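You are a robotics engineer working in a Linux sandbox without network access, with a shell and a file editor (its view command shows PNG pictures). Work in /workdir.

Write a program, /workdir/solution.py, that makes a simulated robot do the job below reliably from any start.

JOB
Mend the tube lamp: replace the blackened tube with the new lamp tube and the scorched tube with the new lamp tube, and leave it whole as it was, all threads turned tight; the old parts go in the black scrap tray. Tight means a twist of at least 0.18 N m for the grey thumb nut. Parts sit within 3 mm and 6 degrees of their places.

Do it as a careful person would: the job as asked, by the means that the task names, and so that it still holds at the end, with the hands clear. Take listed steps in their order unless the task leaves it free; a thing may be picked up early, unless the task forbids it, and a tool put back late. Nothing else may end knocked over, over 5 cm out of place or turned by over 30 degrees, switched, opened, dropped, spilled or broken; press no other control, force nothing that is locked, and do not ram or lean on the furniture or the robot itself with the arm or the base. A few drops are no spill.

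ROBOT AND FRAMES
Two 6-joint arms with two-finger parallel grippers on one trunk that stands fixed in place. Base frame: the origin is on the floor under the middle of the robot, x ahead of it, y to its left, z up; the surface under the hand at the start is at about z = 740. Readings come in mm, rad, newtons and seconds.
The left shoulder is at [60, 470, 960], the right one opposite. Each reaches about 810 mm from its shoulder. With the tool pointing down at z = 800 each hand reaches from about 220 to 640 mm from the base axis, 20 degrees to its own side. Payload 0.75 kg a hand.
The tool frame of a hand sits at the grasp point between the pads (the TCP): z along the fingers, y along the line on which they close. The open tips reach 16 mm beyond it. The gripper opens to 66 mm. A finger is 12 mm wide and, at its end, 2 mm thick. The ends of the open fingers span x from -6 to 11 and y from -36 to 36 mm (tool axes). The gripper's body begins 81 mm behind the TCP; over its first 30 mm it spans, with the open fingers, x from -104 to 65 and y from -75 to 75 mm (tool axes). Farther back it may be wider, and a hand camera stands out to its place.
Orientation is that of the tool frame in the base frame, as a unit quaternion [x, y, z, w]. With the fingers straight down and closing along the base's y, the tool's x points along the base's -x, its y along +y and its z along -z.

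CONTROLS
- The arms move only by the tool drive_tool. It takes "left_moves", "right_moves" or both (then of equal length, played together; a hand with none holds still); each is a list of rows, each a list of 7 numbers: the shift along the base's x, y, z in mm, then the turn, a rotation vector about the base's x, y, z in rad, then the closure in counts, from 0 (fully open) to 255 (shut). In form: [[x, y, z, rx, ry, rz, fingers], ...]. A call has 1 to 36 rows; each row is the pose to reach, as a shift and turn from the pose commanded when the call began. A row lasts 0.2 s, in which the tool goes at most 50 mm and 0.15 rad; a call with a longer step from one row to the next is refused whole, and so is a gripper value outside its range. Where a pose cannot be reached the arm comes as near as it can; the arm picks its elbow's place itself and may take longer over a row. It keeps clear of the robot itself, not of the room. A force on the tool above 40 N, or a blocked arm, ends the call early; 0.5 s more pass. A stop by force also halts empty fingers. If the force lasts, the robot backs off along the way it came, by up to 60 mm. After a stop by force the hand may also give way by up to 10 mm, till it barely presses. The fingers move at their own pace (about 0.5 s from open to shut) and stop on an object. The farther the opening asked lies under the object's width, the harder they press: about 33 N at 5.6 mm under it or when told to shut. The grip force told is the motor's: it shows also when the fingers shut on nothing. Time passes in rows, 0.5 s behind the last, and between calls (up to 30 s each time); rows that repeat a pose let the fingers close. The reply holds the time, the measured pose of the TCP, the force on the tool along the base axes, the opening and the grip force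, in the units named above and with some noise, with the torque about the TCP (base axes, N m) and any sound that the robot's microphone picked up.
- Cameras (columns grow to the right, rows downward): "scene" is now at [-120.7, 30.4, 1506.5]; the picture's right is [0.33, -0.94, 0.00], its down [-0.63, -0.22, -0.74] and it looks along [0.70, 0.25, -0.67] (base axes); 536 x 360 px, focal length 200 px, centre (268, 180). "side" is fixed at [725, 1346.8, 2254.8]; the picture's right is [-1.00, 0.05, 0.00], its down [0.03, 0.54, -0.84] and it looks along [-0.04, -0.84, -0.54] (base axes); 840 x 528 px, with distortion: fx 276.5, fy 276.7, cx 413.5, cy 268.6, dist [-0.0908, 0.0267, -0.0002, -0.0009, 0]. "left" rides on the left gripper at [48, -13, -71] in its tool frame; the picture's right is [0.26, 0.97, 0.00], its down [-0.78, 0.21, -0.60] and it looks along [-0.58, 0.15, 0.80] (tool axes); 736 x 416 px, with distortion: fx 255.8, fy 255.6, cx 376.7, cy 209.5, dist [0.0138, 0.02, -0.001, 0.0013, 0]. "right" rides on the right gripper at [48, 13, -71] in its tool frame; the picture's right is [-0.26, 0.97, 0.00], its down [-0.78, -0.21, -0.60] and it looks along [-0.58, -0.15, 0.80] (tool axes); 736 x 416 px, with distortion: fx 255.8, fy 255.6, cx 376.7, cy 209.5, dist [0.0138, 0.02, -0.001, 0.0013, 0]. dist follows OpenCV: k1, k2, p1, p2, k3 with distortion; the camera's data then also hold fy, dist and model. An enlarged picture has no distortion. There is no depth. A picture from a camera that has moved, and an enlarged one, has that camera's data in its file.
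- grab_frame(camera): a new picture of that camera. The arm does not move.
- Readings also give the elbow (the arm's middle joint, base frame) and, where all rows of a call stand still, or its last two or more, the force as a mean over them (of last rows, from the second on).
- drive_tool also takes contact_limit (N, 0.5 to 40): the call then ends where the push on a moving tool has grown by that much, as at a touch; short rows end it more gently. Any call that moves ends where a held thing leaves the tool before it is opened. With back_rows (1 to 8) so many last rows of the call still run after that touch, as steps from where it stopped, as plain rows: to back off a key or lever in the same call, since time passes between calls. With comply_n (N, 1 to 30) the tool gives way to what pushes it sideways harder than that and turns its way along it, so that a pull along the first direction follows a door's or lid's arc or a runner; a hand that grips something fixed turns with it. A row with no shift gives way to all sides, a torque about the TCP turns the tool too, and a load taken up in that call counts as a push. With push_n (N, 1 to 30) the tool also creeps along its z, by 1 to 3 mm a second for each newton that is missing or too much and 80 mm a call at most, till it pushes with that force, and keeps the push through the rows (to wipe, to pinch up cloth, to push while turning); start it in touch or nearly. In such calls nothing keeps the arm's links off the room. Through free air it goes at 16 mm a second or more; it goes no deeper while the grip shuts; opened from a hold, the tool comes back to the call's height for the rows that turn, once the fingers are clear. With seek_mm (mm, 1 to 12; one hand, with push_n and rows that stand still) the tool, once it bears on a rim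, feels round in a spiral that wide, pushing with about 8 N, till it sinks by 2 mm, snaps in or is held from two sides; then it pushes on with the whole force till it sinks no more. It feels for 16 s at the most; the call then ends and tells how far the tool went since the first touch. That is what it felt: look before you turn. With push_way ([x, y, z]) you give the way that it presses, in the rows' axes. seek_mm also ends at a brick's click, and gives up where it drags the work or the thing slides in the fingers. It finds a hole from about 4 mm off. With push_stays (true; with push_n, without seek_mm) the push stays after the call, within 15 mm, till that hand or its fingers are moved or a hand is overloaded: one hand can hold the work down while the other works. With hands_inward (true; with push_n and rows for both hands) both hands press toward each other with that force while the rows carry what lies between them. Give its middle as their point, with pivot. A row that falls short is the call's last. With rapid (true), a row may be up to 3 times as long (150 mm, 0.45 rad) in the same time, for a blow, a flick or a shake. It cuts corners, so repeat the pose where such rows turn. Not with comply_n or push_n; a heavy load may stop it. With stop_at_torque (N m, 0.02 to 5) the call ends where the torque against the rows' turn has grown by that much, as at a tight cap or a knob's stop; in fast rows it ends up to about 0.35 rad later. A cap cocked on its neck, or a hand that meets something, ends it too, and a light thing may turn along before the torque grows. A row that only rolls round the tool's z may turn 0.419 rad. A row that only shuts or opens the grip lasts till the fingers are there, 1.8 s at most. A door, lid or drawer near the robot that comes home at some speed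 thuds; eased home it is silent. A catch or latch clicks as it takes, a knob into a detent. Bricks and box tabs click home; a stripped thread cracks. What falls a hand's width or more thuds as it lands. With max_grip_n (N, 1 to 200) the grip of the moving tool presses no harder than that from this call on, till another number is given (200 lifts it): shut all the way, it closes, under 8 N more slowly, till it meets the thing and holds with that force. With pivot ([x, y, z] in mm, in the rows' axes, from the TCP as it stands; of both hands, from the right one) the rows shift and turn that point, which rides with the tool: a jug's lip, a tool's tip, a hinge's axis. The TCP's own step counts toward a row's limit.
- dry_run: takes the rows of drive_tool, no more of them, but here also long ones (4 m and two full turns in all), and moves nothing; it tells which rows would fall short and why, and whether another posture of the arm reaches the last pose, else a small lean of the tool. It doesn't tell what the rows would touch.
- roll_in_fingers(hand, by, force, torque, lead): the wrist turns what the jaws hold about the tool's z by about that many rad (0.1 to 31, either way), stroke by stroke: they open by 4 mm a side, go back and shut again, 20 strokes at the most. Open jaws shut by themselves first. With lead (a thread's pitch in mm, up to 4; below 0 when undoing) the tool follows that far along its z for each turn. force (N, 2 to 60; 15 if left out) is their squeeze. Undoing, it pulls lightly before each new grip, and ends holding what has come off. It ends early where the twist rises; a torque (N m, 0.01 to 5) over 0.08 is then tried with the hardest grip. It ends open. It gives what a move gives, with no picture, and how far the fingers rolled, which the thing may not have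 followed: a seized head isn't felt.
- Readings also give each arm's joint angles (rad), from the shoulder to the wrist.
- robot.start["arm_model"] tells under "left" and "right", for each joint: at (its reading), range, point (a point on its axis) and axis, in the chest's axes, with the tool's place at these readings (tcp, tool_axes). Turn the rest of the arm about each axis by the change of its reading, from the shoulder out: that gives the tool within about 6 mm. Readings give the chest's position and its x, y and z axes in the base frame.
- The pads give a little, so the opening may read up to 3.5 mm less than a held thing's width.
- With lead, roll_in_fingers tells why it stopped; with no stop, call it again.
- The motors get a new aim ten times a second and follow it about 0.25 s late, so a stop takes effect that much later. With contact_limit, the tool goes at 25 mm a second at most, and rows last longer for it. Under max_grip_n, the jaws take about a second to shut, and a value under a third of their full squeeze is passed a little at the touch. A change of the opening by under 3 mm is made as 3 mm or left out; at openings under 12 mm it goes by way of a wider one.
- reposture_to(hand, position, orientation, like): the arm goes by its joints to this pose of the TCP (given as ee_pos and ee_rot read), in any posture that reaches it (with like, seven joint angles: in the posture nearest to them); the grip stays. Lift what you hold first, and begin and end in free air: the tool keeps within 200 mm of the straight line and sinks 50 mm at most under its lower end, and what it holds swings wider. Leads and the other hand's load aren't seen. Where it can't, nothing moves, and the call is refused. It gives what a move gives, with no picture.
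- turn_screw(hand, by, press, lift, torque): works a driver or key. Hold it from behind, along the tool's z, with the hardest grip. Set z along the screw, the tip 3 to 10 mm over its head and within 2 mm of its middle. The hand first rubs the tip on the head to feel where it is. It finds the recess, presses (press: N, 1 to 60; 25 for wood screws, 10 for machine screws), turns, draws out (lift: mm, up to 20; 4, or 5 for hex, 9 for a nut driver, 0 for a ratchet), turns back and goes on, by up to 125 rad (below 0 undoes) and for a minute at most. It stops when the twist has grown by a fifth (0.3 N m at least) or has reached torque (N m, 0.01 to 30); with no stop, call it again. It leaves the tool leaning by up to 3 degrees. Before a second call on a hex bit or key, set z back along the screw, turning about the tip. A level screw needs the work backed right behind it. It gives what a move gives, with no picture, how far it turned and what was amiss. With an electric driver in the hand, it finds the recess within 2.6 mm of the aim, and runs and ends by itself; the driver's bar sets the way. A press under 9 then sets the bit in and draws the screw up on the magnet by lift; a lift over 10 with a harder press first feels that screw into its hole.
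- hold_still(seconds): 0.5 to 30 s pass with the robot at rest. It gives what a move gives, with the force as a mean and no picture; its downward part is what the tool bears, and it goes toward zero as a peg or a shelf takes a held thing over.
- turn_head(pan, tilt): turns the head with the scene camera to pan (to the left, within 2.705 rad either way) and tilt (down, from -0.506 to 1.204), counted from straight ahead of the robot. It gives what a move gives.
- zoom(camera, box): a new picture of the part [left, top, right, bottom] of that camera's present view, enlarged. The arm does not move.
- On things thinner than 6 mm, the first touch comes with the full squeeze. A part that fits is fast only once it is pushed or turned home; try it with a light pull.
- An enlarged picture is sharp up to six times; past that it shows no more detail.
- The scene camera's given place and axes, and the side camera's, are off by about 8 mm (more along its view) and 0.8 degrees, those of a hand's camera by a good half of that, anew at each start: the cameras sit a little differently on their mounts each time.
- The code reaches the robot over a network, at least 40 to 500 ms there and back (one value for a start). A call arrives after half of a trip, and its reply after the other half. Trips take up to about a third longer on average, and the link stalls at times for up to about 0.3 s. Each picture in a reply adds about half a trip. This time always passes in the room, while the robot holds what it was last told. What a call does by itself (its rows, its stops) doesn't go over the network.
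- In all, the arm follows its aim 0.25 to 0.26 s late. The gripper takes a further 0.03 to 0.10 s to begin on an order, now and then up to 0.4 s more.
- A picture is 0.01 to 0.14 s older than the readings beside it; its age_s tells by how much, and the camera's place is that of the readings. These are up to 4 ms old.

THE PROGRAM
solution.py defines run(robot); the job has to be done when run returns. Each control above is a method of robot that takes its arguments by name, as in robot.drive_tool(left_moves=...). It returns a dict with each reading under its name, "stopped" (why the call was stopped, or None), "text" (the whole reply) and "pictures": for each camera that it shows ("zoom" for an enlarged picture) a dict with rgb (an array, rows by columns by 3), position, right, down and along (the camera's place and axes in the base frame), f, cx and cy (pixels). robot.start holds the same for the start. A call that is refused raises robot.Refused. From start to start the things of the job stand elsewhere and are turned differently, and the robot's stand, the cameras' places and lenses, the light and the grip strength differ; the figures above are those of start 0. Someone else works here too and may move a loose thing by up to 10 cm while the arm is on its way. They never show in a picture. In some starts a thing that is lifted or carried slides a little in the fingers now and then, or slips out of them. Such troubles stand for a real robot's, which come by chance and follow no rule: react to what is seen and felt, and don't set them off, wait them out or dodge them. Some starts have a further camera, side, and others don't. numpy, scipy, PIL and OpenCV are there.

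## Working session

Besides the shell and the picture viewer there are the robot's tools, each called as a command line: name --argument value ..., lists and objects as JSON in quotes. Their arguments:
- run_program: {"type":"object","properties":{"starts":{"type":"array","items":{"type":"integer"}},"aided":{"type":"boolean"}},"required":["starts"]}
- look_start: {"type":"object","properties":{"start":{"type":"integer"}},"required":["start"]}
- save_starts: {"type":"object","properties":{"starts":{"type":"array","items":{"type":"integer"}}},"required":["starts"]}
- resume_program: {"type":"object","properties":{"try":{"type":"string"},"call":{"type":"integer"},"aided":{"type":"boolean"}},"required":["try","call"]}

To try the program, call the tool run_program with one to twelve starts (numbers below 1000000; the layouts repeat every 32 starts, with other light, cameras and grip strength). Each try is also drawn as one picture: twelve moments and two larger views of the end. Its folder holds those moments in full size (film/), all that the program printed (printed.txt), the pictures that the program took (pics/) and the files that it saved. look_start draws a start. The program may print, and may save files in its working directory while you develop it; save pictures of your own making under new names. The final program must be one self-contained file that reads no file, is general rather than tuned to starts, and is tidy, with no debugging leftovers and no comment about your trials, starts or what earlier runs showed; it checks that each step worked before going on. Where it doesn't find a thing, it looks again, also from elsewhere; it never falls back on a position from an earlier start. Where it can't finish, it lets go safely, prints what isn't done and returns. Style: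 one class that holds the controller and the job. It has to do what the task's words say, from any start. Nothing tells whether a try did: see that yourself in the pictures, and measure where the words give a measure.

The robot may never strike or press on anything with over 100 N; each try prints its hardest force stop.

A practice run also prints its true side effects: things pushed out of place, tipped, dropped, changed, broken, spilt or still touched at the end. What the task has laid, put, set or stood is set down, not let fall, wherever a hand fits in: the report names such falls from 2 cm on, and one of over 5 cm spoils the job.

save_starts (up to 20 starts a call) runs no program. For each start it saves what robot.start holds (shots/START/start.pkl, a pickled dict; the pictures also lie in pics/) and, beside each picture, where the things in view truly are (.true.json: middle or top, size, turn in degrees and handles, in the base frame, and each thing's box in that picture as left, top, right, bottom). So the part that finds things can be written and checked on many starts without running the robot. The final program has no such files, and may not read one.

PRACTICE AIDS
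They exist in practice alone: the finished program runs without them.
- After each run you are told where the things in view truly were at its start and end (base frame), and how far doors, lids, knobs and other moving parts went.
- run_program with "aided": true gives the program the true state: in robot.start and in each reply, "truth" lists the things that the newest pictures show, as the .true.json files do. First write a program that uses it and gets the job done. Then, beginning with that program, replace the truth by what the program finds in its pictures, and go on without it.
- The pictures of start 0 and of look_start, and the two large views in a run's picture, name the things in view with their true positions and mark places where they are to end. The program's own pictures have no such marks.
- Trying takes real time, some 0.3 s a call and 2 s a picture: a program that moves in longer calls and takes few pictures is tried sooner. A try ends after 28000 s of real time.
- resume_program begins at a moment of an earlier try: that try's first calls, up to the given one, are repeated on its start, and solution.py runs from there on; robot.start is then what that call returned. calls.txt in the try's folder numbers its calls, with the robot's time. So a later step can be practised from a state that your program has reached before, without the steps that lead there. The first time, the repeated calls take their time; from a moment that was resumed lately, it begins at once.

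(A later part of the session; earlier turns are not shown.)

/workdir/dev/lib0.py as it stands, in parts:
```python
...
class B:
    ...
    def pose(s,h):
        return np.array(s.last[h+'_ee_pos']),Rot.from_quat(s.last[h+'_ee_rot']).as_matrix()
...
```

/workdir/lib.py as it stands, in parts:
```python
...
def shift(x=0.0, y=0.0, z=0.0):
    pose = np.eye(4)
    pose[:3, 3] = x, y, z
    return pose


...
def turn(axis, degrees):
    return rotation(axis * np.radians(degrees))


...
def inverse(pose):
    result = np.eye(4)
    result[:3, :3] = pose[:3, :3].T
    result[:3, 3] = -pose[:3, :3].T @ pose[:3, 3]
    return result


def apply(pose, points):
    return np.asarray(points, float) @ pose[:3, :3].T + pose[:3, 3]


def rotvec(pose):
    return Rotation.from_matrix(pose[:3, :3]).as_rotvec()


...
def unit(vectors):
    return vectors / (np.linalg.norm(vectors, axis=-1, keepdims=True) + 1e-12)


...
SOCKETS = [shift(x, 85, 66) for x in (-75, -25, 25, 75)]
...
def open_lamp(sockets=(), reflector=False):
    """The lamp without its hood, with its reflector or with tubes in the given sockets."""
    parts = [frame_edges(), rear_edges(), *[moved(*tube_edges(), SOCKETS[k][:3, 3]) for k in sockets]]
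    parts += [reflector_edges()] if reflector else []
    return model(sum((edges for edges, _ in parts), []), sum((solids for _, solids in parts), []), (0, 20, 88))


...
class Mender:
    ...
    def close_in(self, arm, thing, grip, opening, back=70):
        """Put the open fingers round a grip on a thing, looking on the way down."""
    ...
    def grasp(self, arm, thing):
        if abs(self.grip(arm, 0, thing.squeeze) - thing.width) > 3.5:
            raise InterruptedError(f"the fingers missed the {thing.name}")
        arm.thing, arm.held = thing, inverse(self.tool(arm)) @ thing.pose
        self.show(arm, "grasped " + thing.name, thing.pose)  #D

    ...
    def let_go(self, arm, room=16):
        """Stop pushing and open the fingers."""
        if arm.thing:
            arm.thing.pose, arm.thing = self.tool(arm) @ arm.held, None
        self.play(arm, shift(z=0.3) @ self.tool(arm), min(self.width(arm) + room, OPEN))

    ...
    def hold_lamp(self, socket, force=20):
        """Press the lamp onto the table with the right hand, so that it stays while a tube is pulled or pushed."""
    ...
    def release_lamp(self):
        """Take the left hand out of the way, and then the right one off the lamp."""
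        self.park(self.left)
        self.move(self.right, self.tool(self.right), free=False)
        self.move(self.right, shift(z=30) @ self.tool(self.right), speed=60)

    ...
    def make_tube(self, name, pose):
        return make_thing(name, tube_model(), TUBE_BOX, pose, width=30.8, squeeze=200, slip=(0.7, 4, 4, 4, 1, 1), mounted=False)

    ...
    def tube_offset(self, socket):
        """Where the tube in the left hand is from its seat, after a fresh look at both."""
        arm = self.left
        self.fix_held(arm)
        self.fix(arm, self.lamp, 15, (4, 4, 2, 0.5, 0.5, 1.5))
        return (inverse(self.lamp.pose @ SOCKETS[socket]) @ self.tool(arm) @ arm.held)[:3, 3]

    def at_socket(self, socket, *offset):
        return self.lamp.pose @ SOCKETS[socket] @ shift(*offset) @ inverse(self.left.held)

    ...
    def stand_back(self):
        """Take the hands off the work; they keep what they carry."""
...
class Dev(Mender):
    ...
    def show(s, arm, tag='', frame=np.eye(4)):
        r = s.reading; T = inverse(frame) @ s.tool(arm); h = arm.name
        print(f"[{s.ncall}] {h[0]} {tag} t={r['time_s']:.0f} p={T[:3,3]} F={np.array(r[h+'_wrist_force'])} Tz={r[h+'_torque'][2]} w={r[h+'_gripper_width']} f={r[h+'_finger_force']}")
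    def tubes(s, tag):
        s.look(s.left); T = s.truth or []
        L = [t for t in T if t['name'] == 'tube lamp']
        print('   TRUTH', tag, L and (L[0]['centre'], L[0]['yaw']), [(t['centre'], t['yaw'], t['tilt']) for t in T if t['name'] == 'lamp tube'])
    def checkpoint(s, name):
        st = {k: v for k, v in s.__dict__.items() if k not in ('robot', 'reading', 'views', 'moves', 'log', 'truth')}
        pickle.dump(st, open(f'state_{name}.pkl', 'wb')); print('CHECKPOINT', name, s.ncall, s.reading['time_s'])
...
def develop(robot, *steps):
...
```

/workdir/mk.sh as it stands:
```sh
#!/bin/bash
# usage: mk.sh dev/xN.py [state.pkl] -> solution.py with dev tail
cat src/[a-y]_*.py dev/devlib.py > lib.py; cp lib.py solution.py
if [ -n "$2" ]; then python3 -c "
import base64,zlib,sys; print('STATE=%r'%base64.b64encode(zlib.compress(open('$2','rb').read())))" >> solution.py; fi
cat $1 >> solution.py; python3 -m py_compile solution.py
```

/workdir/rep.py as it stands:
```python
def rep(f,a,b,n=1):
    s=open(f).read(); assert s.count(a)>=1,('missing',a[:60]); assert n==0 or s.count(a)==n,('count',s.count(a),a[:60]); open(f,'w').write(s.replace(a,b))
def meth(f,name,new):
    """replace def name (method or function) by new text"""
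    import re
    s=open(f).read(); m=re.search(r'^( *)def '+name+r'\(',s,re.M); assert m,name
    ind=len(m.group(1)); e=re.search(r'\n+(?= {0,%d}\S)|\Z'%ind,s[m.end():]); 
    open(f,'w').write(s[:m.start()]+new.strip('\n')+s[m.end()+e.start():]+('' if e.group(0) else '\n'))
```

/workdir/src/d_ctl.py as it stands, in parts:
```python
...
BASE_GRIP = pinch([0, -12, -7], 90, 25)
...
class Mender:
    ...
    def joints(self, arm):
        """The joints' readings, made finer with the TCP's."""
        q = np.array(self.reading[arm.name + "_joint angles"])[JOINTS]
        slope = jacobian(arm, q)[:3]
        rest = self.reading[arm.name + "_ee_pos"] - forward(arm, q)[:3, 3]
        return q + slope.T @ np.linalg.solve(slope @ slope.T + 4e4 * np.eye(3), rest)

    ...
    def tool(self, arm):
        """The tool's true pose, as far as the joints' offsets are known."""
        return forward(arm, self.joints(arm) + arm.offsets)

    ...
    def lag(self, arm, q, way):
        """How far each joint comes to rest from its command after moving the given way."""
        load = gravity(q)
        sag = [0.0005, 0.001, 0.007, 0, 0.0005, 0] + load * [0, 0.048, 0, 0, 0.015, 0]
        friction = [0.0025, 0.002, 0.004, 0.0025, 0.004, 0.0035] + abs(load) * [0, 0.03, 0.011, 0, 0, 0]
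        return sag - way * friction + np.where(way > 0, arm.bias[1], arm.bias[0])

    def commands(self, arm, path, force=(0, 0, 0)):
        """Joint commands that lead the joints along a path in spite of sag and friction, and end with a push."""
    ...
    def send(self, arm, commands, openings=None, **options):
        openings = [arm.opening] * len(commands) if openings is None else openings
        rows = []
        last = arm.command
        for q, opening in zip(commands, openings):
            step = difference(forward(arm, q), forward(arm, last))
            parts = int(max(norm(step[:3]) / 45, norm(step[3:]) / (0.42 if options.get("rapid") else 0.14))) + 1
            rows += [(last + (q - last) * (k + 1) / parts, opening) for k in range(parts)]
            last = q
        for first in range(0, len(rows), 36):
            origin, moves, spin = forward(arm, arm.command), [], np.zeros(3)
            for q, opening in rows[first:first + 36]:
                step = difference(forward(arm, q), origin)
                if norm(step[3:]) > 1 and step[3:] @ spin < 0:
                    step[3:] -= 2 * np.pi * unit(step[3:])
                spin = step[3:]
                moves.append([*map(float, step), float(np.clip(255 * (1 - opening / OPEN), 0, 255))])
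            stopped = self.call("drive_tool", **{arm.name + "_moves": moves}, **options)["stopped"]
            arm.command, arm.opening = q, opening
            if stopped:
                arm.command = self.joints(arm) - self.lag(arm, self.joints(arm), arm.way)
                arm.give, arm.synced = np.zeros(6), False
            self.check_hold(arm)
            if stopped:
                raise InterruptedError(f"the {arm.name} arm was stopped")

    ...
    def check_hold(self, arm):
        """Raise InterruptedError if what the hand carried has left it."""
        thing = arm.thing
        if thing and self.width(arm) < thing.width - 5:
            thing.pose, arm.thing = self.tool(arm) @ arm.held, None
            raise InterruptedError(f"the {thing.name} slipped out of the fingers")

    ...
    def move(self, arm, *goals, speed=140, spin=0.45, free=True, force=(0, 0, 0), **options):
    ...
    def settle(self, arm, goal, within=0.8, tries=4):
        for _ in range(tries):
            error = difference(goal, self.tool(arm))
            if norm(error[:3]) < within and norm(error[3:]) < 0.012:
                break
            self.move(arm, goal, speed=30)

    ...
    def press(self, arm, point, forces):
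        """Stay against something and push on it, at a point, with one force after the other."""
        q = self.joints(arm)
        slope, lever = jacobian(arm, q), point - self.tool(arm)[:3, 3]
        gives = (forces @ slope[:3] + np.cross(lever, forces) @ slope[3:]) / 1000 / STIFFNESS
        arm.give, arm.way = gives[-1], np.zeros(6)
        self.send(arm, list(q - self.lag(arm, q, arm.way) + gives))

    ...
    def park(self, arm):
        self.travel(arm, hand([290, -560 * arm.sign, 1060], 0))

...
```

```bash
cd /workdir && cat src/a_geo.py src/b_vision.py
```

```text
"""Mend the tube lamp. Lengths are in mm, angles in rad unless a name says degrees."""
from itertools import product
from types import SimpleNamespace as Record

import cv2
import numpy as np
from scipy.optimize import least_squares
from scipy.spatial import KDTree
from scipy.spatial.transform import Rotation

X, Y, Z = np.eye(3)
TABLE = 740.0


# ---------------------------------------------------------------- geometry

def shift(x=0.0, y=0.0, z=0.0):
    pose = np.eye(4)
    pose[:3, 3] = x, y, z
    return pose


def rotation(vector):
    pose = np.eye(4)
    pose[:3, :3] = cv2.Rodrigues(np.array(vector, float))[0]
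    return pose


def turn(axis, degrees):
    return rotation(axis * np.radians(degrees))


def about(point, pose):
    """The motion `pose`, made about a point."""
    return shift(*point) @ pose @ shift(*-np.asarray(point, float))


def inverse(pose):
    result = np.eye(4)
    result[:3, :3] = pose[:3, :3].T
    result[:3, 3] = -pose[:3, :3].T @ pose[:3, 3]
    return result


def apply(pose, points):
    return np.asarray(points, float) @ pose[:3, :3].T + pose[:3, 3]


def rotvec(pose):
    return Rotation.from_matrix(pose[:3, :3]).as_rotvec()


def difference(goal, pose):
    """Shift and turn, in the common frame, that lead from pose to goal."""
    return np.r_[goal[:3, 3] - pose[:3, 3], rotvec(goal @ inverse(pose))]


def norm(vector):
    return float(np.linalg.norm(vector))


def unit(vectors):
    return vectors / (np.linalg.norm(vectors, axis=-1, keepdims=True) + 1e-12)


def wrap(degrees):
    return (degrees + 180) % 360 - 180


def yaw_of(pose):
    return np.degrees(np.arctan2(pose[1, 0], pose[0, 0]))


def on_table(x, y, yaw):
    return shift(x, y, TABLE) @ turn(Z, yaw)


def levelled(pose):
    return shift(*pose[:3, 3]) @ turn(Z, yaw_of(pose))


def hand(point, heading, lean=0.0):
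    """Tool pose, fingers down; the camera looks, and the fingers lean, toward the heading."""
    return shift(*point) @ turn(Z, heading) @ turn(Y, 180 - lean)


def pinch(point, heading, lean=0.0):
    """Tool pose with the pads' middle over a point and the lowest fingertip at its height."""
    pose = hand([0, 0, 0], heading, lean)
    pad, low = apply(pose, [3, 0, 9]), apply(pose, [[0, 0, 16], [9.6, 0, 16]])[:, 2].min()
    return shift(*(np.asarray(point) - [pad[0], pad[1], low])) @ pose


def lattice(low, high, pitch):
    """Points that fill a box."""
    ticks = (np.linspace(a, b, int((b - a) / pitch) + 2) for a, b in zip(low, high))
    return np.stack(np.meshgrid(*ticks), -1).reshape(-1, len(low))


def ease(count):
    return (1 - np.cos(np.pi * np.arange(1, count + 1) / count)) / 2


# ---------------------------------------------------------------- the arms

UPPER, OFFSET, FOREARM, WRIST, REACH = 300.0, 59.7, 300.0, 199.7, 603.0
JOINTS = [0, 1, 3, 4, 5, 6]
STIFFNESS = np.array([62.0, 300, 300, 60, 160, 9])
JOINT_LOW = np.array([-2.6, -1.4, 0.40, -1.9, 0.25, -2.97])
JOINT_HIGH = np.array([2.6, 1.17, 2.90, 1.9, 2.13, 2.97])
HAND_BOXES = (((-29, -45, -70), (27, 45, -35)), ((-30, -78, -97), (30, 78, -70)), ((30, -36, -100), (65, 36, -62)),
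              ((-104, -35, -140), (-30, 35, -85)), ((-36, -42, -240), (36, 42, -97)))
HAND_POINTS = np.concatenate([lattice(*box, 22) for box in HAND_BOXES])


def chain(arm, q):
    """The frames of the six joints and of the tool."""
    frames = [shift(*arm.shoulder) @ rotation(arm.sign * q[0] * Z)]
    for step, axis, angle in ((shift(), Y, q[1]), (shift(OFFSET, 0, UPPER), Y, q[2]),
                              (shift(z=FOREARM), arm.sign * Z, q[3]), (shift(), Y, q[4]),
                              (shift(), arm.sign * Z, q[5]), (shift(z=WRIST), Z, 0.0)):
        frames.append(frames[-1] @ step @ rotation(axis * angle))
    return frames


def forward(arm, q):
    return chain(arm, q)[-1]


def jacobian(arm, q):
    frames = chain(arm, q)
    roll = arm.sign * Z
    axes = [f[:3, :3] @ a for f, a in zip(frames, (roll, Y, Y, roll, Y, roll))]
    return np.array([np.r_[np.cross(a, frames[-1][:3, 3] - f[:3, 3]), a]
                     for f, a in zip(frames, axes)]).T


def solve(arm, pose):
    """Joint angles for a tool pose, or for a stack of poses; one too far away gives a straight elbow."""
    wrist = pose[..., :3, 3] - WRIST * pose[..., :3, 2] - arm.shoulder
    azimuth = np.arctan2(wrist[..., 1], wrist[..., 0])
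    upper, kink = np.hypot(OFFSET, UPPER), np.arctan2(OFFSET, UPPER)
    elbow = np.arccos(np.clip(((wrist ** 2).sum(-1) - upper ** 2 - FOREARM ** 2) / (2 * upper * FOREARM), -1, 1))
    lift = (np.arctan2(np.hypot(wrist[..., 0], wrist[..., 1]), wrist[..., 2])
            - np.arctan2(FOREARM * np.sin(elbow), upper + FOREARM * np.cos(elbow)))
    forearm = Rotation.from_euler("ZY", np.stack([azimuth, lift + elbow], -1)).as_matrix()
    m = np.moveaxis(forearm.swapaxes(-1, -2) @ pose[..., :3, :3], (-2, -1), (0, 1))
    return np.stack([arm.sign * azimuth, lift - kink, elbow + kink, arm.sign * np.arctan2(m[1, 2], m[0, 2]),
                     np.arccos(np.clip(m[2, 2], -1, 1)), arm.sign * np.arctan2(m[2, 1], -m[2, 0])], -1)


def gravity(q):
    """Levers of the arm's own weight at each joint, in m."""
    fore = np.sin(q[1] + q[2])
    grip = fore * np.cos(q[4]) + np.cos(q[1] + q[2]) * np.sin(q[4]) * np.cos(q[3])
    elbow = 0.3 * fore + 0.07 * grip
    return np.array([0, 0.3 * np.sin(q[1]) + 0.06 * np.cos(q[1]) + elbow * 0.7, elbow,
                     0.3 * fore * np.sin(q[4]) * np.sin(q[3]), 0.3 * grip, 0])


def hand_points(poses):
    poses = np.array(poses)
    return HAND_POINTS @ poses[:, :3, :3].swapaxes(1, 2) + poses[:, None, :3, 3]


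def hand_gaps(poses, others):
    """How far a hand at each of a stack of poses stays from one at any of the other poses, up to 60 mm."""
    distances, _ = KDTree(hand_points(others).reshape(-1, 3)).query(hand_points(poses), distance_upper_bound=60)
    return np.minimum(distances.min(1), 60)


def facing(arm, poses):
    """The poses' places, turned about the vertical so that their x points away from the arm's shoulder."""
    outward = unit((poses[..., :3, 3] - arm.shoulder) * [1, 1, 0])
    result = poses.copy()
    result[..., :3, :3] = np.stack([outward, np.cross(Z, outward), 0 * outward + Z], -1)
    return result


def within_reach(arm, pose):
    """The pose, drawn in level toward the shoulder as far as the arm's length demands."""
    wrist = apply(pose, -WRIST * Z) - arm.shoulder
    excess = norm(wrist[:2]) - np.sqrt(max((REACH - 4) ** 2 - wrist[2] ** 2, 0))
    return shift(*-max(excess, 0) * unit(wrist[:2])) @ pose


# ---------------------------------------------------------------- the map of the table

MAP_LOW, MAP_HIGH, MAP_CELL = np.array([150.0, -750.0]), np.array([900.0, 950.0]), 5.0
MAP_POINTS = np.dstack([*np.meshgrid(*(np.arange(a, b, MAP_CELL) for a, b in zip(MAP_LOW, MAP_HIGH))),
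                        np.full(((MAP_HIGH - MAP_LOW) / MAP_CELL).astype(int)[::-1], TABLE)])



def corners(low, high):
    return np.array([[x, y, z] for x in (low[0], high[0]) for y in (low[1], high[1]) for z in (low[2], high[2])], float)


def footprint(pose, box, grow=0.0):
    cells = (apply(pose, corners(*np.array(box) + [[-grow], [grow]]))[:, :2] - MAP_LOW) / MAP_CELL
    covered = np.zeros(MAP_POINTS.shape[:2], np.uint8)
    return cv2.fillConvexPoly(covered, cv2.convexHull(cells.round().astype(np.int32)), 1) > 0


def depths(region):
    """How far each cell lies inside a region of the map; below zero outside it."""
    inside = np.pad(region, 1).astype(np.uint8)
    distance = cv2.distanceTransform(inside, cv2.DIST_L2, 5) - cv2.distanceTransform(1 - inside, cv2.DIST_L2, 5)
    return distance[1:-1, 1:-1] * MAP_CELL


def map_values(field, points):
    cells = np.clip(((points[..., :2] - MAP_LOW) / MAP_CELL).round().astype(int), 0, np.array(field.shape[::-1]) - 1)
    return field[cells[..., 1], cells[..., 0]]


def least(field, poses, box):
    """The least value of a map under a box, for each of a stack of poses."""
    points = lattice(box[0][:2], box[1][:2], 30) @ poses[:, :2, :2].swapaxes(1, 2) + poses[:, None, :2, 3]
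    return map_values(field, points).min(1)


def arrange(points, yaws):
    """A stack of level poses: each of the points with each of the yaws."""
    poses = np.repeat([turn(Z, yaw) for yaw in yaws], len(points), 0)
    poses[:, :3, 3] = np.tile(points, (len(yaws), 1))
    return poses

# ---------------------------------------------------------------- edge models and pictures

def edge(points, along, faces, radius=0.0, kind="edge"):
    """Samples of one edge. kind: edge, seam (a dark line), rim (dark to its left) or outline (of a cylinder)."""
    points = np.array(points, float)
    spread = lambda value: np.broadcast_to(np.array(value, float), points.shape)
    fill = lambda value: np.full(len(points), value)
    return dict(points=points, along=spread(along), face1=spread(faces[0]), face2=spread(faces[-1]),
                radius=fill(float(radius)), seam=fill(kind == "seam"), rim=fill(kind == "rim"),
                outline=fill(kind == "outline"),
                pitch=fill(np.linalg.norm(np.diff(points, axis=0), axis=1).mean()))


def line(start, end, faces, count, **options):
    start, end = np.array(start, float), np.array(end, float)
    steps = (np.arange(count)[:, None] + 0.5) / count
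    return edge(start + steps * (end - start), unit(end - start), faces, **options)


def ring(centre, radius, count, faces=(Z,)):
    angles = np.arange(count) * 2 * np.pi / count
    radial = np.c_[np.cos(angles), np.sin(angles), 0 * angles]
    return edge(centre + radius * radial, np.cross(Z, radial), [radial if f is None else f for f in faces])


def model(edges, solids=(), centre=(0, 0, 0)):
    fields = {key: np.concatenate([e[key] for e in edges]) for key in edges[0]}
    return Record(solids=[np.array(s, float) for s in solids], centre=np.array(centre, float), **fields)


def hidden(points, eye, solids):
    sight = eye - points
    sight[abs(sight) < 1e-6] = 1e-6
    length = np.linalg.norm(sight, axis=1)
    result = np.zeros(len(points), bool)
    for low, high in solids:
        a, b = (low + 0.7 - points) / sight, (high - 0.7 - points) / sight
        enter, leave = np.minimum(a, b).max(1), np.maximum(a, b).min(1)
        result |= (leave > np.maximum(enter, 0)) & (enter < 1) & (leave * length > 1.5)
    return result


def seen_from(shape, eye):
    """The model's edge points as they appear from an eye, and which of them show."""
    sight = unit(eye - shape.points)
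    a, b = (sight * shape.face1).sum(1), (sight * shape.face2).sum(1)
    outward = unit(np.cross(sight, shape.along))
    outward *= np.where(((shape.face1 + shape.face2) * outward).sum(1) < 0, -1, 1)[:, None]
    shows = np.where(shape.radius != 0, (np.minimum(a, b) < 0.1) & (np.maximum(a, b) > -0.1),
                     np.maximum(a, b) > 0.08) | shape.outline
    points = shape.points + outward * shape.radius[:, None]
    return points, shows & ~hidden(points, eye, shape.solids)


def make_view(picture, pose):
    image = cv2.GaussianBlur(np.ascontiguousarray(picture["rgb"], np.uint8), (0, 0), 0.8)
    return Record(pose=pose, image=image, size=np.array(image.shape[1::-1]),
                  focal=np.array([picture["f"], picture.get("fy", picture["f"])], float),
                  centre=np.array([picture["cx"], picture["cy"]]) - 0.5,
                  lens=np.array(picture.get("dist", np.zeros(5)), float),
                  blocked=np.zeros(image.shape[:2], np.uint8))


def pixels(view, points):
    local = apply(inverse(view.pose), points)
    depth = np.maximum(local[..., 2], 2.0)
    x, y, k = local[..., 0] / depth, local[..., 1] / depth, view.lens
    r = np.minimum(x * x + y * y, 4)
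    scale = 1 + r * (k[0] + r * k[1])
    return np.stack([x * scale + 2 * k[2] * x * y + k[3] * (r + 2 * x * x),
                     y * scale + k[2] * (r + 2 * y * y) + 2 * k[3] * x * y], -1) * view.focal + view.centre


def in_picture(view, spots, margin=4):
    return ((spots > margin) & (spots < view.size - 1 - margin)).all(-1)


def is_clear(view, spots):
    cells = np.clip(spots, 0, view.size - 1).astype(int)
    return in_picture(view, spots) & (view.blocked[cells[..., 1], cells[..., 0]] == 0)


def block(view, points):
    """Mark what the convex hull of the points covers in a view."""
    spots = np.clip(pixels(view, points), -20000, 20000)
    cv2.fillConvexPoly(view.blocked, cv2.convexHull(spots.astype(np.int32)), 1)


def project(view, shape, pose):
    points, shows = seen_from(shape, apply(inverse(pose), view.pose[:3, 3]))
    world = apply(pose, points)
    depth = apply(inverse(view.pose), world)[:, 2]
    spots = pixels(view, world)
    tangent = pixels(view, world + shape.along @ pose[:3, :3].T) - spots
    length = np.linalg.norm(tangent, axis=1)
    shows &= (depth > 20) & (length * depth > 0.2 * view.focal[0]) & in_picture(view, spots)
    index = np.flatnonzero(shows)
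    return Record(index=index, points=points[index], spots=spots[index], seam=shape.seam[index], rim=shape.rim[index],
                  normal=unit(tangent[index])[:, ::-1] * [-1, 1], clear=is_clear(view, spots[index]),
                  weight=np.minimum(1, length * shape.pitch / 5)[index])


def find_edges(view, samples, reach):
    """The four strongest edges across each sample: their places along its normal, and a belief in each."""
    steps = np.arange(-reach - 2, reach + 3)
    grid = (samples.spots[:, None] + steps[:, None] * samples.normal[:, None]).astype(np.float32)
    side = (samples.normal[:, None, ::-1] * [1, -1]).astype(np.float32)
    profile = np.mean([cv2.remap(view.image, grid + k * side, None, cv2.INTER_LINEAR, borderMode=cv2.BORDER_REPLICATE)
                       for k in (-3, -1.5, 0, 1.5, 3)], axis=0, dtype=np.float32)
    blocked = cv2.remap(view.blocked, grid, None, cv2.INTER_NEAREST, borderValue=1)[:, 2:-2]
    grey = np.pad(profile.mean(2), ((0, 0), (1, 1)), "edge")
    strength = np.where(samples.seam[:, None], np.minimum(grey[:, 4:], grey[:, :-4]) - grey[:, 2:-2],
                        np.linalg.norm(profile[:, 2:] - profile[:, :-2], axis=2) / 2)
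    strength = np.where(samples.rim[:, None], grey[:, 3:-1] - grey[:, 1:-3] - 8, strength)
    a, b, c = strength[:, :-2], strength[:, 1:-1], strength[:, 2:]
    peaks = np.where((b >= a) & (b > c) & (b > 2) & (blocked == 0), b, 0) * samples.clear[:, None]
    places = steps[2:-2] + 0.5 * (a - c) / np.minimum(a - 2 * b + c, -1e-6)
    best = np.argsort(-peaks, axis=1)[:, :4]
    peaks = np.take_along_axis(peaks, best, 1)
    samples.found = (samples.spots * samples.normal).sum(1)[:, None] + np.take_along_axis(places, best, 1)
    samples.belief = peaks / (peaks + 5)


def track(views, shape, guess, doubt, reaches=(14, 7, 4, 3), start=None):
    """Fit a model's pose to the edges in the views. doubt: mm and degrees along the model's axes."""
    prior = np.diag(1 / np.r_[doubt[:3], np.radians(doubt[3:])] ** 2)
    pose = guess if start is None else start
    offset = about(-shape.centre, inverse(guess) @ pose)
    x = np.r_[offset[:3, 3], rotvec(offset)]
    for reach in reaches:
        used = [(view, project(view, shape, pose)) for view in views]
        used = [(view, s) for view, s in used if s.clear.sum() > 3]
        if not used:
            return Record(pose=guess, score=0.0, share=0.0, support=0.0, used=[], spread=np.array(doubt))
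        for view, s in used:
            find_edges(view, s, reach)
        for blur in np.geomspace(reach * 0.6, max(reach * 0.22, 0.7), 5):
            matrix, pull = prior.copy(), -prior @ x
            for view, s in used:
                probes = s.points + np.vstack([np.zeros(3), 0.1 * np.eye(3)])[:, None]
                across = (pixels(view, apply(pose, probes)) * s.normal).sum(2)
                slope = (across[1:] - across[0]).T / 0.1
                s.rows = np.c_[slope, np.cross(s.points - shape.centre, slope)]
                s.miss = s.found - across[0][:, None]
                match = s.belief * np.exp(-0.5 * (s.miss / blur) ** 2)
                s.match = match / (match.sum(1)[:, None] + 0.15)
                weight = 0.3 * s.weight / blur ** 2
                matrix += s.rows.T @ (s.rows * (weight * s.match.sum(1))[:, None])
                pull += s.rows.T @ (weight * (s.match * s.miss).sum(1))
            x = x + np.linalg.solve(matrix, pull)
            pose = guess @ about(shape.centre, shift(*x[:3]) @ rotation(x[3:]))
    weight = np.concatenate([s.weight * s.clear for _, s in used])
    match = np.concatenate([s.match.max(1) for _, s in used])
    support = weight @ (match > 0.5)
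    return Record(pose=pose, score=weight @ (1.5 * match - 0.5) - 0.5 * x @ prior @ x, used=used,
                  share=support / weight.sum(), support=support,
                  spread=np.sqrt(np.diag(np.linalg.inv(matrix))) * [1, 1, 1, 57.3, 57.3, 57.3])


def edge_maps(image, blocked, blur):
    """For eight directions, how much of an edge with that normal lies near each pixel."""
    gx, gy = cv2.Sobel(image, cv2.CV_32F, 1, 0) / 8, cv2.Sobel(image, cv2.CV_32F, 0, 1) / 8
    total = np.sqrt((gx ** 2 + gy ** 2).sum(2))
    maps = []
    for angle in np.arange(8) * np.pi / 8:
        part = np.linalg.norm(gx * np.float32(np.cos(angle)) + gy * np.float32(np.sin(angle)), axis=2)
        part = np.where((part > 0.93 * total) & (blocked == 0), part / (part + 6), 0).astype(np.float32)
        maps.append(cv2.GaussianBlur(cv2.dilate(part, np.ones((3, 3))), (0, 0), blur))
    return np.array(maps)


def direction_bins(normals):
    return np.round(np.arctan2(normals[:, 1], normals[:, 0]) / np.pi * 8).astype(int) % 8


def peaks_of(score, count, apart=9):
    rows, columns = np.nonzero(score == cv2.dilate(score, np.ones((apart, apart))))
    order = np.argsort(-score[rows, columns])[:count]
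    return list(zip(rows[order], columns[order]))


def locate(view, shape, guess, doubt, reach=30, swing=False):
    """Like track, but first slides the model over the picture by up to `reach` pixels.

    With swing, the camera's own turn is in doubt as well as the thing's place."""
    maps = np.pad(edge_maps(view.image, view.blocked, 2), ((0, 0), (reach, reach), (reach, reach)))
    eye, centre = view.pose[:3, 3], apply(guess, shape.centre)
    sight, leeway = unit(centre - eye), guess[:3, :3] * doubt[:3]
    slope = (pixels(view, centre + 0.01 * leeway.T) - pixels(view, centre)).T / 0.01
    gain = leeway @ np.linalg.pinv(slope)
    depth_step = sight * min(10, 1 / norm(np.linalg.solve(leeway, sight)))
    starts = []
    for nearer in (0, -1, 1):
        for spin in (0, -doubt[5], doubt[5]):
            base = shift(*nearer * depth_step) @ guess @ about(shape.centre, turn(Z, spin))
            s = project(view, shape, base)
            score = np.zeros((2 * reach + 1, 2 * reach + 1), np.float32)
            for (u, v), k, weight in zip(s.spots.astype(int) + reach, direction_bins(s.normal), s.weight):
                score += weight * maps[k, v - reach:v + reach + 1, u - reach:u + reach + 1]
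            for v, u in peaks_of(score, 3):
                slide = gain @ [u - reach, v - reach]
                starts.append((score[v, u], shift(*slide) @ base))
                if swing:
                    starts.append((score[v, u], about(eye, rotation(np.cross(sight, unit(centre + slide - eye)))) @ base))
    starts = [guess] + [pose for _, pose in sorted(starts, key=lambda start: -start[0])[:16 if swing else 8]]
    best = max((track([view], shape, guess, doubt, (8, 4, 3), start) for start in starts), key=lambda fit: fit.score)
    return max(best, track([view], shape, guess, doubt, start=best.pose), key=lambda fit: fit.score)


def top_view(view, height, low, high, cell):
    """The view laid on a level plane: the picture, and where it shows nothing."""
    xs, ys = np.meshgrid(np.arange(low[0], high[0], cell), np.arange(low[1], high[1], cell))
    points = np.dstack([xs, ys, np.full(xs.shape, height)])
    spots = pixels(view, points)
    steep = unit(view.pose[:3, 3] - points)[..., 2] > 0.5
    shown = is_clear(view, spots) & steep & (apply(inverse(view.pose), points)[..., 2] > 20)
    return cv2.remap(view.image, spots.astype(np.float32), None, cv2.INTER_LINEAR), (~shown).astype(np.uint8)


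def search(view, shape, low, high, yaws, cell, count, floor=TABLE):
    """Places where a model might stand on a floor, from a view laid on the plane of its top."""
    level = shape.centre[2]
    points, shows = seen_from(shape, shape.centre + 2000 * Z)
    shows &= (abs(points[:, 2] - level) < 10) & (abs(shape.along[:, 2]) < 0.5)
    margin = int(np.linalg.norm(points[shows, :2], axis=1).max() / cell) + 2
    image, blind = top_view(view, floor + level, np.array(low) - margin * cell, np.array(high) + margin * cell, cell)
    blind = cv2.dilate(blind, np.ones((3, 3)))
    maps = np.where(blind, np.float32(0.08), edge_maps(image, blind, 1.5))
    height, width = np.array(blind.shape) - 2 * margin
    scores = np.zeros((len(yaws), height, width), np.float32)
    for score, yaw in zip(scores, yaws):
        spots = np.round(apply(turn(Z, yaw), points[shows])[:, :2] / cell).astype(int) + margin
        bins = direction_bins(apply(turn(Z, yaw + 90), shape.along[shows]))
        for (u, v), k, pitch in zip(spots, bins, shape.pitch[shows]):
            score += np.float32(pitch) * maps[k, v:v + height, u:u + width]
    return [shift(low[0] + u * cell, low[1] + v * cell, floor) @ turn(Z, yaws[scores[:, v, u].argmax()])
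            for v, u in peaks_of(scores.max(0), count, 5)]


def tint(colours):
    """Redness and yellowness, whatever the brightness."""
    return -np.diff(np.log(np.asarray(colours) + 8.0), axis=-1)


def wood_likeness(views, lamp):
    """For one camera's views laid on the table: near 1 where they show wood, less elsewhere, nan where blind."""
    label = apply(lamp, [[s * 115, y, FLANGE] for s in SIDES for y in (105, 120, 135)])
    white = np.median(tint(np.concatenate([sample(view, label) for view in views] + [[[200] * 3]])), axis=0)
    tints = []
    for view in views:
        view = Record(**{**vars(view), "blocked": view.blocked.copy()})
        block(view, apply(lamp, corners(*LAMP_BOX)))
        image, blind = top_view(view, TABLE, MAP_LOW, MAP_HIGH, MAP_CELL)
        tints.append(np.where((blind | (image.min(2) > 215))[..., None], np.nan, tint(image) - white).astype(np.float32))
    tints = np.array(tints)
    middle = tints[:, (abs(MAP_POINTS[..., :2] - [450, 150]) < [150, 500]).all(2)].reshape(-1, 2)
    wood = np.median(middle[middle[:, 1] > np.nanmedian(middle[:, 1])], axis=0)
    return (tints @ wood - abs(tints @ [wood[1], -wood[0]])) / (wood @ wood)


def sample(view, points):
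    spots = pixels(view, points)
    cells = spots[is_clear(view, spots)].round().astype(int)
    return view.image[cells[:, 1], cells[:, 0]]
```

```bash
cd /workdir && ls runs | tail -12; for r in runs/030* runs/031* runs/032*; do echo == $r; grep -E "push|TRUTH|snap|pop|blocked|holding|holder|relaxed|let go" $r/out.txt | cut -c1-250; done
```

```text
027_start25
027_start27
027_start29
027_start31
028_start18
028_start28
028_start6
028_start7
029_start6
030_start6
031_start6
032_start6
== runs/030_start6
== runs/031_start6
holder 2 70.0 [-0.8 -0.2 -0.5] -0.9 45.0 0.4 1
[424] r holding t=919 p=[-1.3  0.9  0.5] F=[ 3.3  2.1 25.5] Tz=0.03 w=0.0 f=25.8
   TRUTH before ([409.0, 52.0, 799.0], -90.0) [([396.0, 126.0, 803.0], -89.0, 93), ([398.0, 77.0, 806.0], -90.0, 90), ([393.0, 27.0, 800.0], -90.0, 94), ([397.0, -23.0, 806.0], -90.0, 90)]
   TRUTH grasped ([409.0, 52.0, 799.0], -90.0) [([396.0, 126.0, 803.0], -89.0, 93), ([398.0, 77.0, 806.0], -90.0, 90), ([393.0, 26.0, 801.0], -89.0, 94), ([397.0, -23.0, 806.0], -90.0, 90)]
[439] l push 6 [ 0.7 -0.6  0.1] [-0.2  0.2 -0.1] t=948 p=[25.6 76.1 79.5] F=[-15.   10.6   2.6] Tz=-0.09 w=30.7 f=33.3
   TRUTH  ([409.0, 52.0, 799.0], -90.0) [([396.0, 126.0, 803.0], -89.0, 93), ([398.0, 77.0, 806.0], -90.0, 90), ([396.0, 26.0, 806.0], -90.0, 90), ([397.0, -23.0, 806.0], -90.0, 90)]
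[441] l push 10 [ 0.8 -0.6 -0.1] [-0.1 -0.  -0.2] t=950 p=[25.7 76.1 79.3] F=[-5.  -9.2 -2.6] Tz=0.05 w=30.7 f=33.3
   TRUTH  ([409.0, 52.0, 799.0], -90.0) [([396.0, 126.0, 803.0], -89.0, 93), ([398.0, 77.0, 806.0], -90.0, 90), ([396.0, 27.0, 806.0], -90.0, 90), ([397.0, -23.0, 806.0], -90.0, 90)]
[443] l push 14 [ 0.7 -0.5 -0.1] [-0.   0.  -0.3] t=952 p=[25.5 76.2 79.3] F=[-16.4  -2.7  -5.2] Tz=-0.04 w=30.7 f=33.2
   TRUTH  ([409.0, 52.0, 799.0], -90.0) [([396.0, 126.0, 803.0], -89.0, 93), ([398.0, 77.0, 806.0], -90.0, 90), ([397.0, 27.0, 806.0], -90.0, 90), ([397.0, -23.0, 806.0], -90.0, 90)]
    <445> stopped in row 3 (left hand): the arm was blocked; the commanded pose is now the measured one
== runs/032_start6
holder 2 70.0 [-0.8 -0.2 -0.5] -0.9 45.0 0.4 1
[423] r holding t=918 p=[-0.8  1.5  0.6] F=[-1.3  0.1 28.1] Tz=-0.19 w=0.0 f=26.0
[435] l push 4 [ 0.6 -1.8  3.3] [ 0.2 -0.2 -0. ] give [-28.5  -1.1  -2.3 -10.3  -2.5   0.1] t=948 p=[25.9 76.1 79.4] F=[-4.6 -1.6 -5. ] Tz=0.01 w=31.0 f=33.4
   TRUTH  ([409.0, 52.0, 799.0], -90.0) [([396.0, 126.0, 803.0], -89.0, 93), ([398.0, 77.0, 806.0], -90.0, 90), ([396.0, 27.0, 809.0], -90.0, 88), ([397.0, -23.0, 806.0], -90.0, 90)]
[437] l push 6 [ 0.7 -1.2  3.1] [ 0.3 -0.3 -0. ] give [-42.7  -1.7  -3.4 -15.5  -3.7   0.1] t=952 p=[26.  76.8 79.2] F=[-1.9 -5.5 -2.2] Tz=-0.06 w=31.0 f=33.6
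   TRUTH  ([409.0, 52.0, 799.0], -90.0) [([396.0, 126.0, 803.0], -89.0, 93), ([398.0, 77.0, 806.0], -90.0, 90), ([396.0, 27.0, 809.0], -90.0, 88), ([397.0, -23.0, 806.0], -90.0, 90)]
[439] l push 8 [ 0.8 -1.1  3.1] [ 0.3 -0.3 -0.1] give [-56.9  -2.3  -4.6 -20.6  -4.9   0.1] t=956 p=[26.1 76.9 79.1] F=[-3.9 -8.4 -2.2] Tz=0.0 w=31.0 f=32.7
   TRUTH  ([409.0, 52.0, 799.0], -90.0) [([396.0, 126.0, 803.0], -89.0, 93), ([398.0, 77.0, 806.0], -90.0, 90), ([396.0, 27.0, 809.0], -90.0, 88), ([397.0, -23.0, 806.0], -90.0, 90)]
[441] l push 10 [ 0.8 -0.9  3. ] [ 0.5 -0.3 -0.1] give [-71.2  -2.9  -5.7 -25.7  -6.2   0.1] t=959 p=[26.1 77.1 79. ] F=[-7.4 -6.4 -1.4] Tz=-0.01 w=31.0 f=33.0
   TRUTH  ([409.0, 52.0, 799.0], -90.0) [([396.0, 126.0, 803.0], -89.0, 93), ([398.0, 77.0, 806.0], -90.0, 90), ([397.0, 27.0, 808.0], -90.0, 88), ([397.0, -23.0, 806.0], -90.0, 90)]
[443] l push 12 [ 0.7 -0.4  2.9] [ 0.6 -0.3 -0.2] give [-85.4  -3.5  -6.9 -30.9  -7.4   0.2] t=963 p=[26.  77.5 79. ] F=[-13.5  -1.3  -1.4] Tz=-0.11 w=31.0 f=32.2
   TRUTH  ([409.0, 52.0, 799.0], -90.0) [([397.0, 127.0, 803.0], -90.0, 93), ([398.0, 78.0, 806.0], -90.0, 90), ([397.0, 28.0, 808.0], -90.0, 88), ([398.0, -22.0, 806.0], -90.0, 90)]
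    <445> stopped in row 6 (left hand): the arm was blocked; the commanded pose is now the measured one
[446] l relaxed t=967 p=[24.1 79.1 79.3] F=[-3.5  3.8  2.7] Tz=-0.02 w=31.0 f=32.9
[449] l let go t=970 p=[25.6 77.5 80.4] F=[-0.6  0.9  0. ] Tz=0.01 w=43.9 f=0.1
   TRUTH  ([412.0, 55.0, 799.0], -92.0) [([401.0, 130.0, 803.0], -91.0, 93), ([402.0, 80.0, 806.0], -92.0, 90), ([397.0, 30.0, 801.0], -91.0, 94), ([399.0, -20.0, 806.0], -92.0, 90)]
   TRUTH up ([412.0, 55.0, 799.0], -92.0) [([401.0, 130.0, 803.0], -91.0, 93), ([402.0, 80.0, 806.0], -92.0, 90), ([397.0, 30.0, 801.0], -91.0, 94), ([399.0, -20.0, 806.0], -92.0, 90)]
holder 0 45.0 [-0.4  0.3 -0.9] -0.5 60.0 0.18 1
```

```bash
cd /workdir && for r in runs/028_start{6,7,18,28} runs/029*; do echo == $r; grep -E "push|snap|pop|blocked|seen at|entered|pulled \[" $r/out.txt | cut -c1-220; done; grep -n -i "snap" -r runs/*/calls.txt | head; cat runs/029_start6/calls.txt | sed -n 1,3p | cut -c1-300
```

```text
== runs/028_start6
    <222> left joints allow a turn about the tool's z of: [4.189, -1.745] heard: pop
[224] l pulled [ -0.7 -18.   -0.7] t=500 p=[-75.7  53.5  77.7] F=[ 6.1 -7.6 -3.8] Tz=0.08 w=30.7 f=33.3
[289] l entered [ 0.6 -8.6 -0.3] t=630 p=[-74.4  63.5  77.5] F=[-4.5  5.2  1.9] Tz=0.04 w=30.7 f=32.9
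[290] l push 6 t=633 p=[  0.4 -26.4  23.8] F=[-11.9   6.    0.9] Tz=-0.11 w=30.7 f=32.6
    <291> left joints allow a turn about the tool's z of: [4.189, -1.745] heard: snap
[291] l push 10 t=634 p=[  0.6 -25.2  24. ] F=[-13.9   4.2   2.6] Tz=-0.01 w=30.7 f=32.8
      seen at [-0.2 -0.4  0.6]
== runs/028_start7
    <231> left joints allow a turn about the tool's z of: [4.363, -1.745] heard: pop
[233] l pulled [ -0.8 -17.3  -0.9] t=610 p=[-75.8  53.8  78. ] F=[ 3.7 -4.4 -0.7] Tz=0.02 w=30.7 f=32.5
[299] l entered [ 1.2 -7.5  0.6] t=762 p=[-73.8  64.5  76.7] F=[-3.1  6.1  2. ] Tz=-0.01 w=30.7 f=33.2
[300] l push 6 t=767 p=[  0.5 -26.6  21.2] F=[-13.6   7.5   5. ] Tz=-0.14 w=30.7 f=32.6
[301] l push 10 t=768 p=[  0.4 -25.   21.2] F=[-12.2   1.    2.2] Tz=0.06 w=30.7 f=32.8
      seen at [-0.1 -1.3  0.2]
== runs/028_start18
== runs/028_start28
== runs/029_start6
    <225> heard: pop
[227] l pulled [  0.7 -16.9  -0.4] t=511 p=[-74.4  53.6  77.9] F=[ 5.6 -6.6 -3.9] Tz=0.11 w=30.7 f=33.0
[296] l entered [-0.4 -8.6 -0.5] t=652 p=[-75.3  62.5  77.2] F=[-5.3  6.8  1.1] Tz=-0.09 w=30.7 f=32.8
[297] l push 6 [ 0.  -0.3 -0.2] t=655 p=[-74.8  70.8  77.5] F=[-11.5   5.9   3.2] Tz=-0.11 w=30.7 f=33.0
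    <298> heard: snap
[298] l push 10 [0.4 0.7 0. ] t=657 p=[-74.4  71.8  77.7] F=[-17.    4.2   0.8] Tz=-0.22 w=30.7 f=33.1
      seen at [-0.1 -0.2  0.4]
    <325> heard: pop
[327] l pulled [ -0.9 -16.8  -0.8] t=712 p=[24.1 54.4 76.9] F=[ 6.  -9.8 -2.8] Tz=0.05 w=30.7 f=33.3
[398] l entered [ -0.1 -10.7   1. ] t=867 p=[24.8 61.8 77.2] F=[-4.2  6.6  0.7] Tz=-0.04 w=30.7 f=32.8
[399] l push 6 [ 0.2 -1.5  0.4] t=871 p=[25.2 71.3 77. ] F=[-14.3   8.6   1.6] Tz=-0.09 w=30.7 f=33.5
[400] l push 10 [ 0.6 -1.5  0.4] t=872 p=[25.7 71.3 77. ] F=[-18.8   8.9   2.8] Tz=0.08 w=30.7 f=33.3
      seen at [ 0.3 -1.5  0.3]
1 2.1 s reposture_to
2 4.6 s reposture_to
3 6.5 s reposture_to
```

```bash
cd /workdir
python3 - <<'E'
from rep import *
rep('src/d_ctl.py','''            if stopped:
                arm.command = self.joints(arm) - self.lag(arm, self.joints(arm), arm.way)
                arm.give, arm.synced = np.zeros(6), False
            self.check_hold(arm)
''','''            for each in self.arms if stopped else ():
                each.command, each.give, each.synced = self.joints(each), np.zeros(6), False
            self.check_hold(arm)
''')
E
cat > dev/x10.py <<'E'
def seat(m):
    m.ncall=414; arm,lamp=m.left,m.lamp
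    def rel(): 
        T=inverse(lamp.pose@SOCKETS[socket])@m.tool(arm)@arm.held; return f'{T[:3,3]} {np.degrees(rotvec(T))}'
    def insert():
        m.tube_offset(socket); m.settle(arm,m.at_socket(socket,0,-16,0),0.6); m.tube_offset(socket); m.settle(arm,m.at_socket(socket,0,-16,0),0.6)
        m.move(arm,m.at_socket(socket,0,-8,0),speed=10,free=False); m.tube_offset(socket); print('entered',rel())
        m.move(arm,m.at_socket(socket,0,-1,0),speed=15,free=False,force=3*lamp.pose[:3,1])
    def ramp(forces,extra):
        for force in forces:
            radial=unit((m.tool(arm)[:3,3]-arm.shoulder)*[1,1,0])
            F=np.array([force*lamp.pose[:3,1]+k*radial for k in extra])
            m.press(arm,apply(m.tool(arm)@arm.held,[0,-12,0]),F)
            m.show(arm,f'push {force} {rel()} give {arm.give[0]*1000:.0f}',lamp.pose)
            if 'snap' in m.reading['text']: break
        m.tubes('pushed')
        m.press(arm,m.tool(arm)[:3,3],np.outer([force/2,3,0,0],lamp.pose[:3,1])); m.tube_offset(socket); print('relaxed',rel())
    def pull():
        start=m.tool(arm)
        m.move(arm,shift(*-18*lamp.pose[:3,1])@start,speed=10,free=False); m.show(arm,'pulled '+rel(),lamp.pose); m.tubes('pulled')
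    for socket,trials in ((0,[(range(5,22),(0,0)),(range(5,20),(0,4,8,4))]),(2,[(range(5,17),(0,4,8,4))])):
        tube=m.make_tube('new tube',lamp.pose@SOCKETS[socket]); m.filled.discard(socket); lamp.shape=open_lamp(m.filled)
        m.hold_lamp(socket,25)
        m.close_in(arm,lamp,SOCKETS[socket]@shift(y=-2)@BASE_GRIP,44)
        tube.pose=lamp.pose@SOCKETS[socket]@shift(y=-2)@turn(X,3); m.grasp(arm,tube); m.tube_offset(socket); print(rel())
        for forces,extra in trials:
            pull(); insert(); ramp(forces,extra)
        m.let_go(arm,13); m.tubes('let go')
        m.filled.add(socket); lamp.shape=open_lamp(m.filled)
        m.move(arm,shift(z=60)@m.tool(arm),speed=50)
        m.release_lamp()
    m.park(m.right); m.checkpoint('seated')
def safe(m):
    try: seat(m)
    except InterruptedError as e:
        print('!!',e); m.left.thing=None; m.let_go(m.left,13); m.filled=set(range(4)); m.lamp.shape=open_lamp(m.filled); m.stand_back()
def run(robot):
    develop(robot, safe, 'close_up', 'put_lamp_home')
E
./mk.sh dev/x10.py runs/029_start6/state_change_tubes.pkl
```

```text
(no output)
```

resume_program --try "029_start6" --call 412 --aided true

```text
start 6: the program ran to its end; ended at 2140 s after 667 calls; force stops 0; side effects: lamp nut1 is still touched; picture: runs/033_start6/film.png
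truly, at the start (base frame, mm): tube lamp middle [410.0, 55.0, 799.0], turned -92.0 degrees; lamp hood middle [378.0, 56.0, 851.0], turned -92.0 degrees; lamp tube middle [425.0, 581.0, 762.0], turned -95.0 degrees; lamp tube middle [419.0, 523.0, 762.0], turned -95.0 degrees; grey thumb nut middle [381.0, 178.0, 855.0], turned -92.0 degrees; grey thumb nut middle [374.0, -66.0, 855.0], turned -92.0 degrees; black scrap tray top [454.0, -285.0, 744.0], turned -119.0 degrees; black scrap tray middle [454.0, -285.0, 755.0], turned -119.0 degrees; tube lamp leaflet middle [788.0, 173.0, 873.0], turned -80.0 degrees
truly, at the end (base frame, mm): tube lamp middle [469.0, 123.0, 799.0], turned -108.0 degrees; lamp hood middle [438.0, 134.0, 851.0], turned -108.0 degrees; grey thumb nut middle [474.0, 250.0, 855.0], turned 27.0 degrees; grey thumb nut middle [401.0, 17.0, 855.0], turned 41.0 degrees; blackened tube middle [466.0, -264.0, 753.0], turned 61.0 degrees; scorched tube middle [445.0, -304.0, 753.0], turned -119.0 degrees; black scrap tray top [454.0, -285.0, 744.0], turned -119.0 degrees; black scrap tray middle [454.0, -285.0, 755.0], turned -119.0 degrees; tube lamp leaflet middle [788.0, 173.0, 873.0], turned -80.0 degrees
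```

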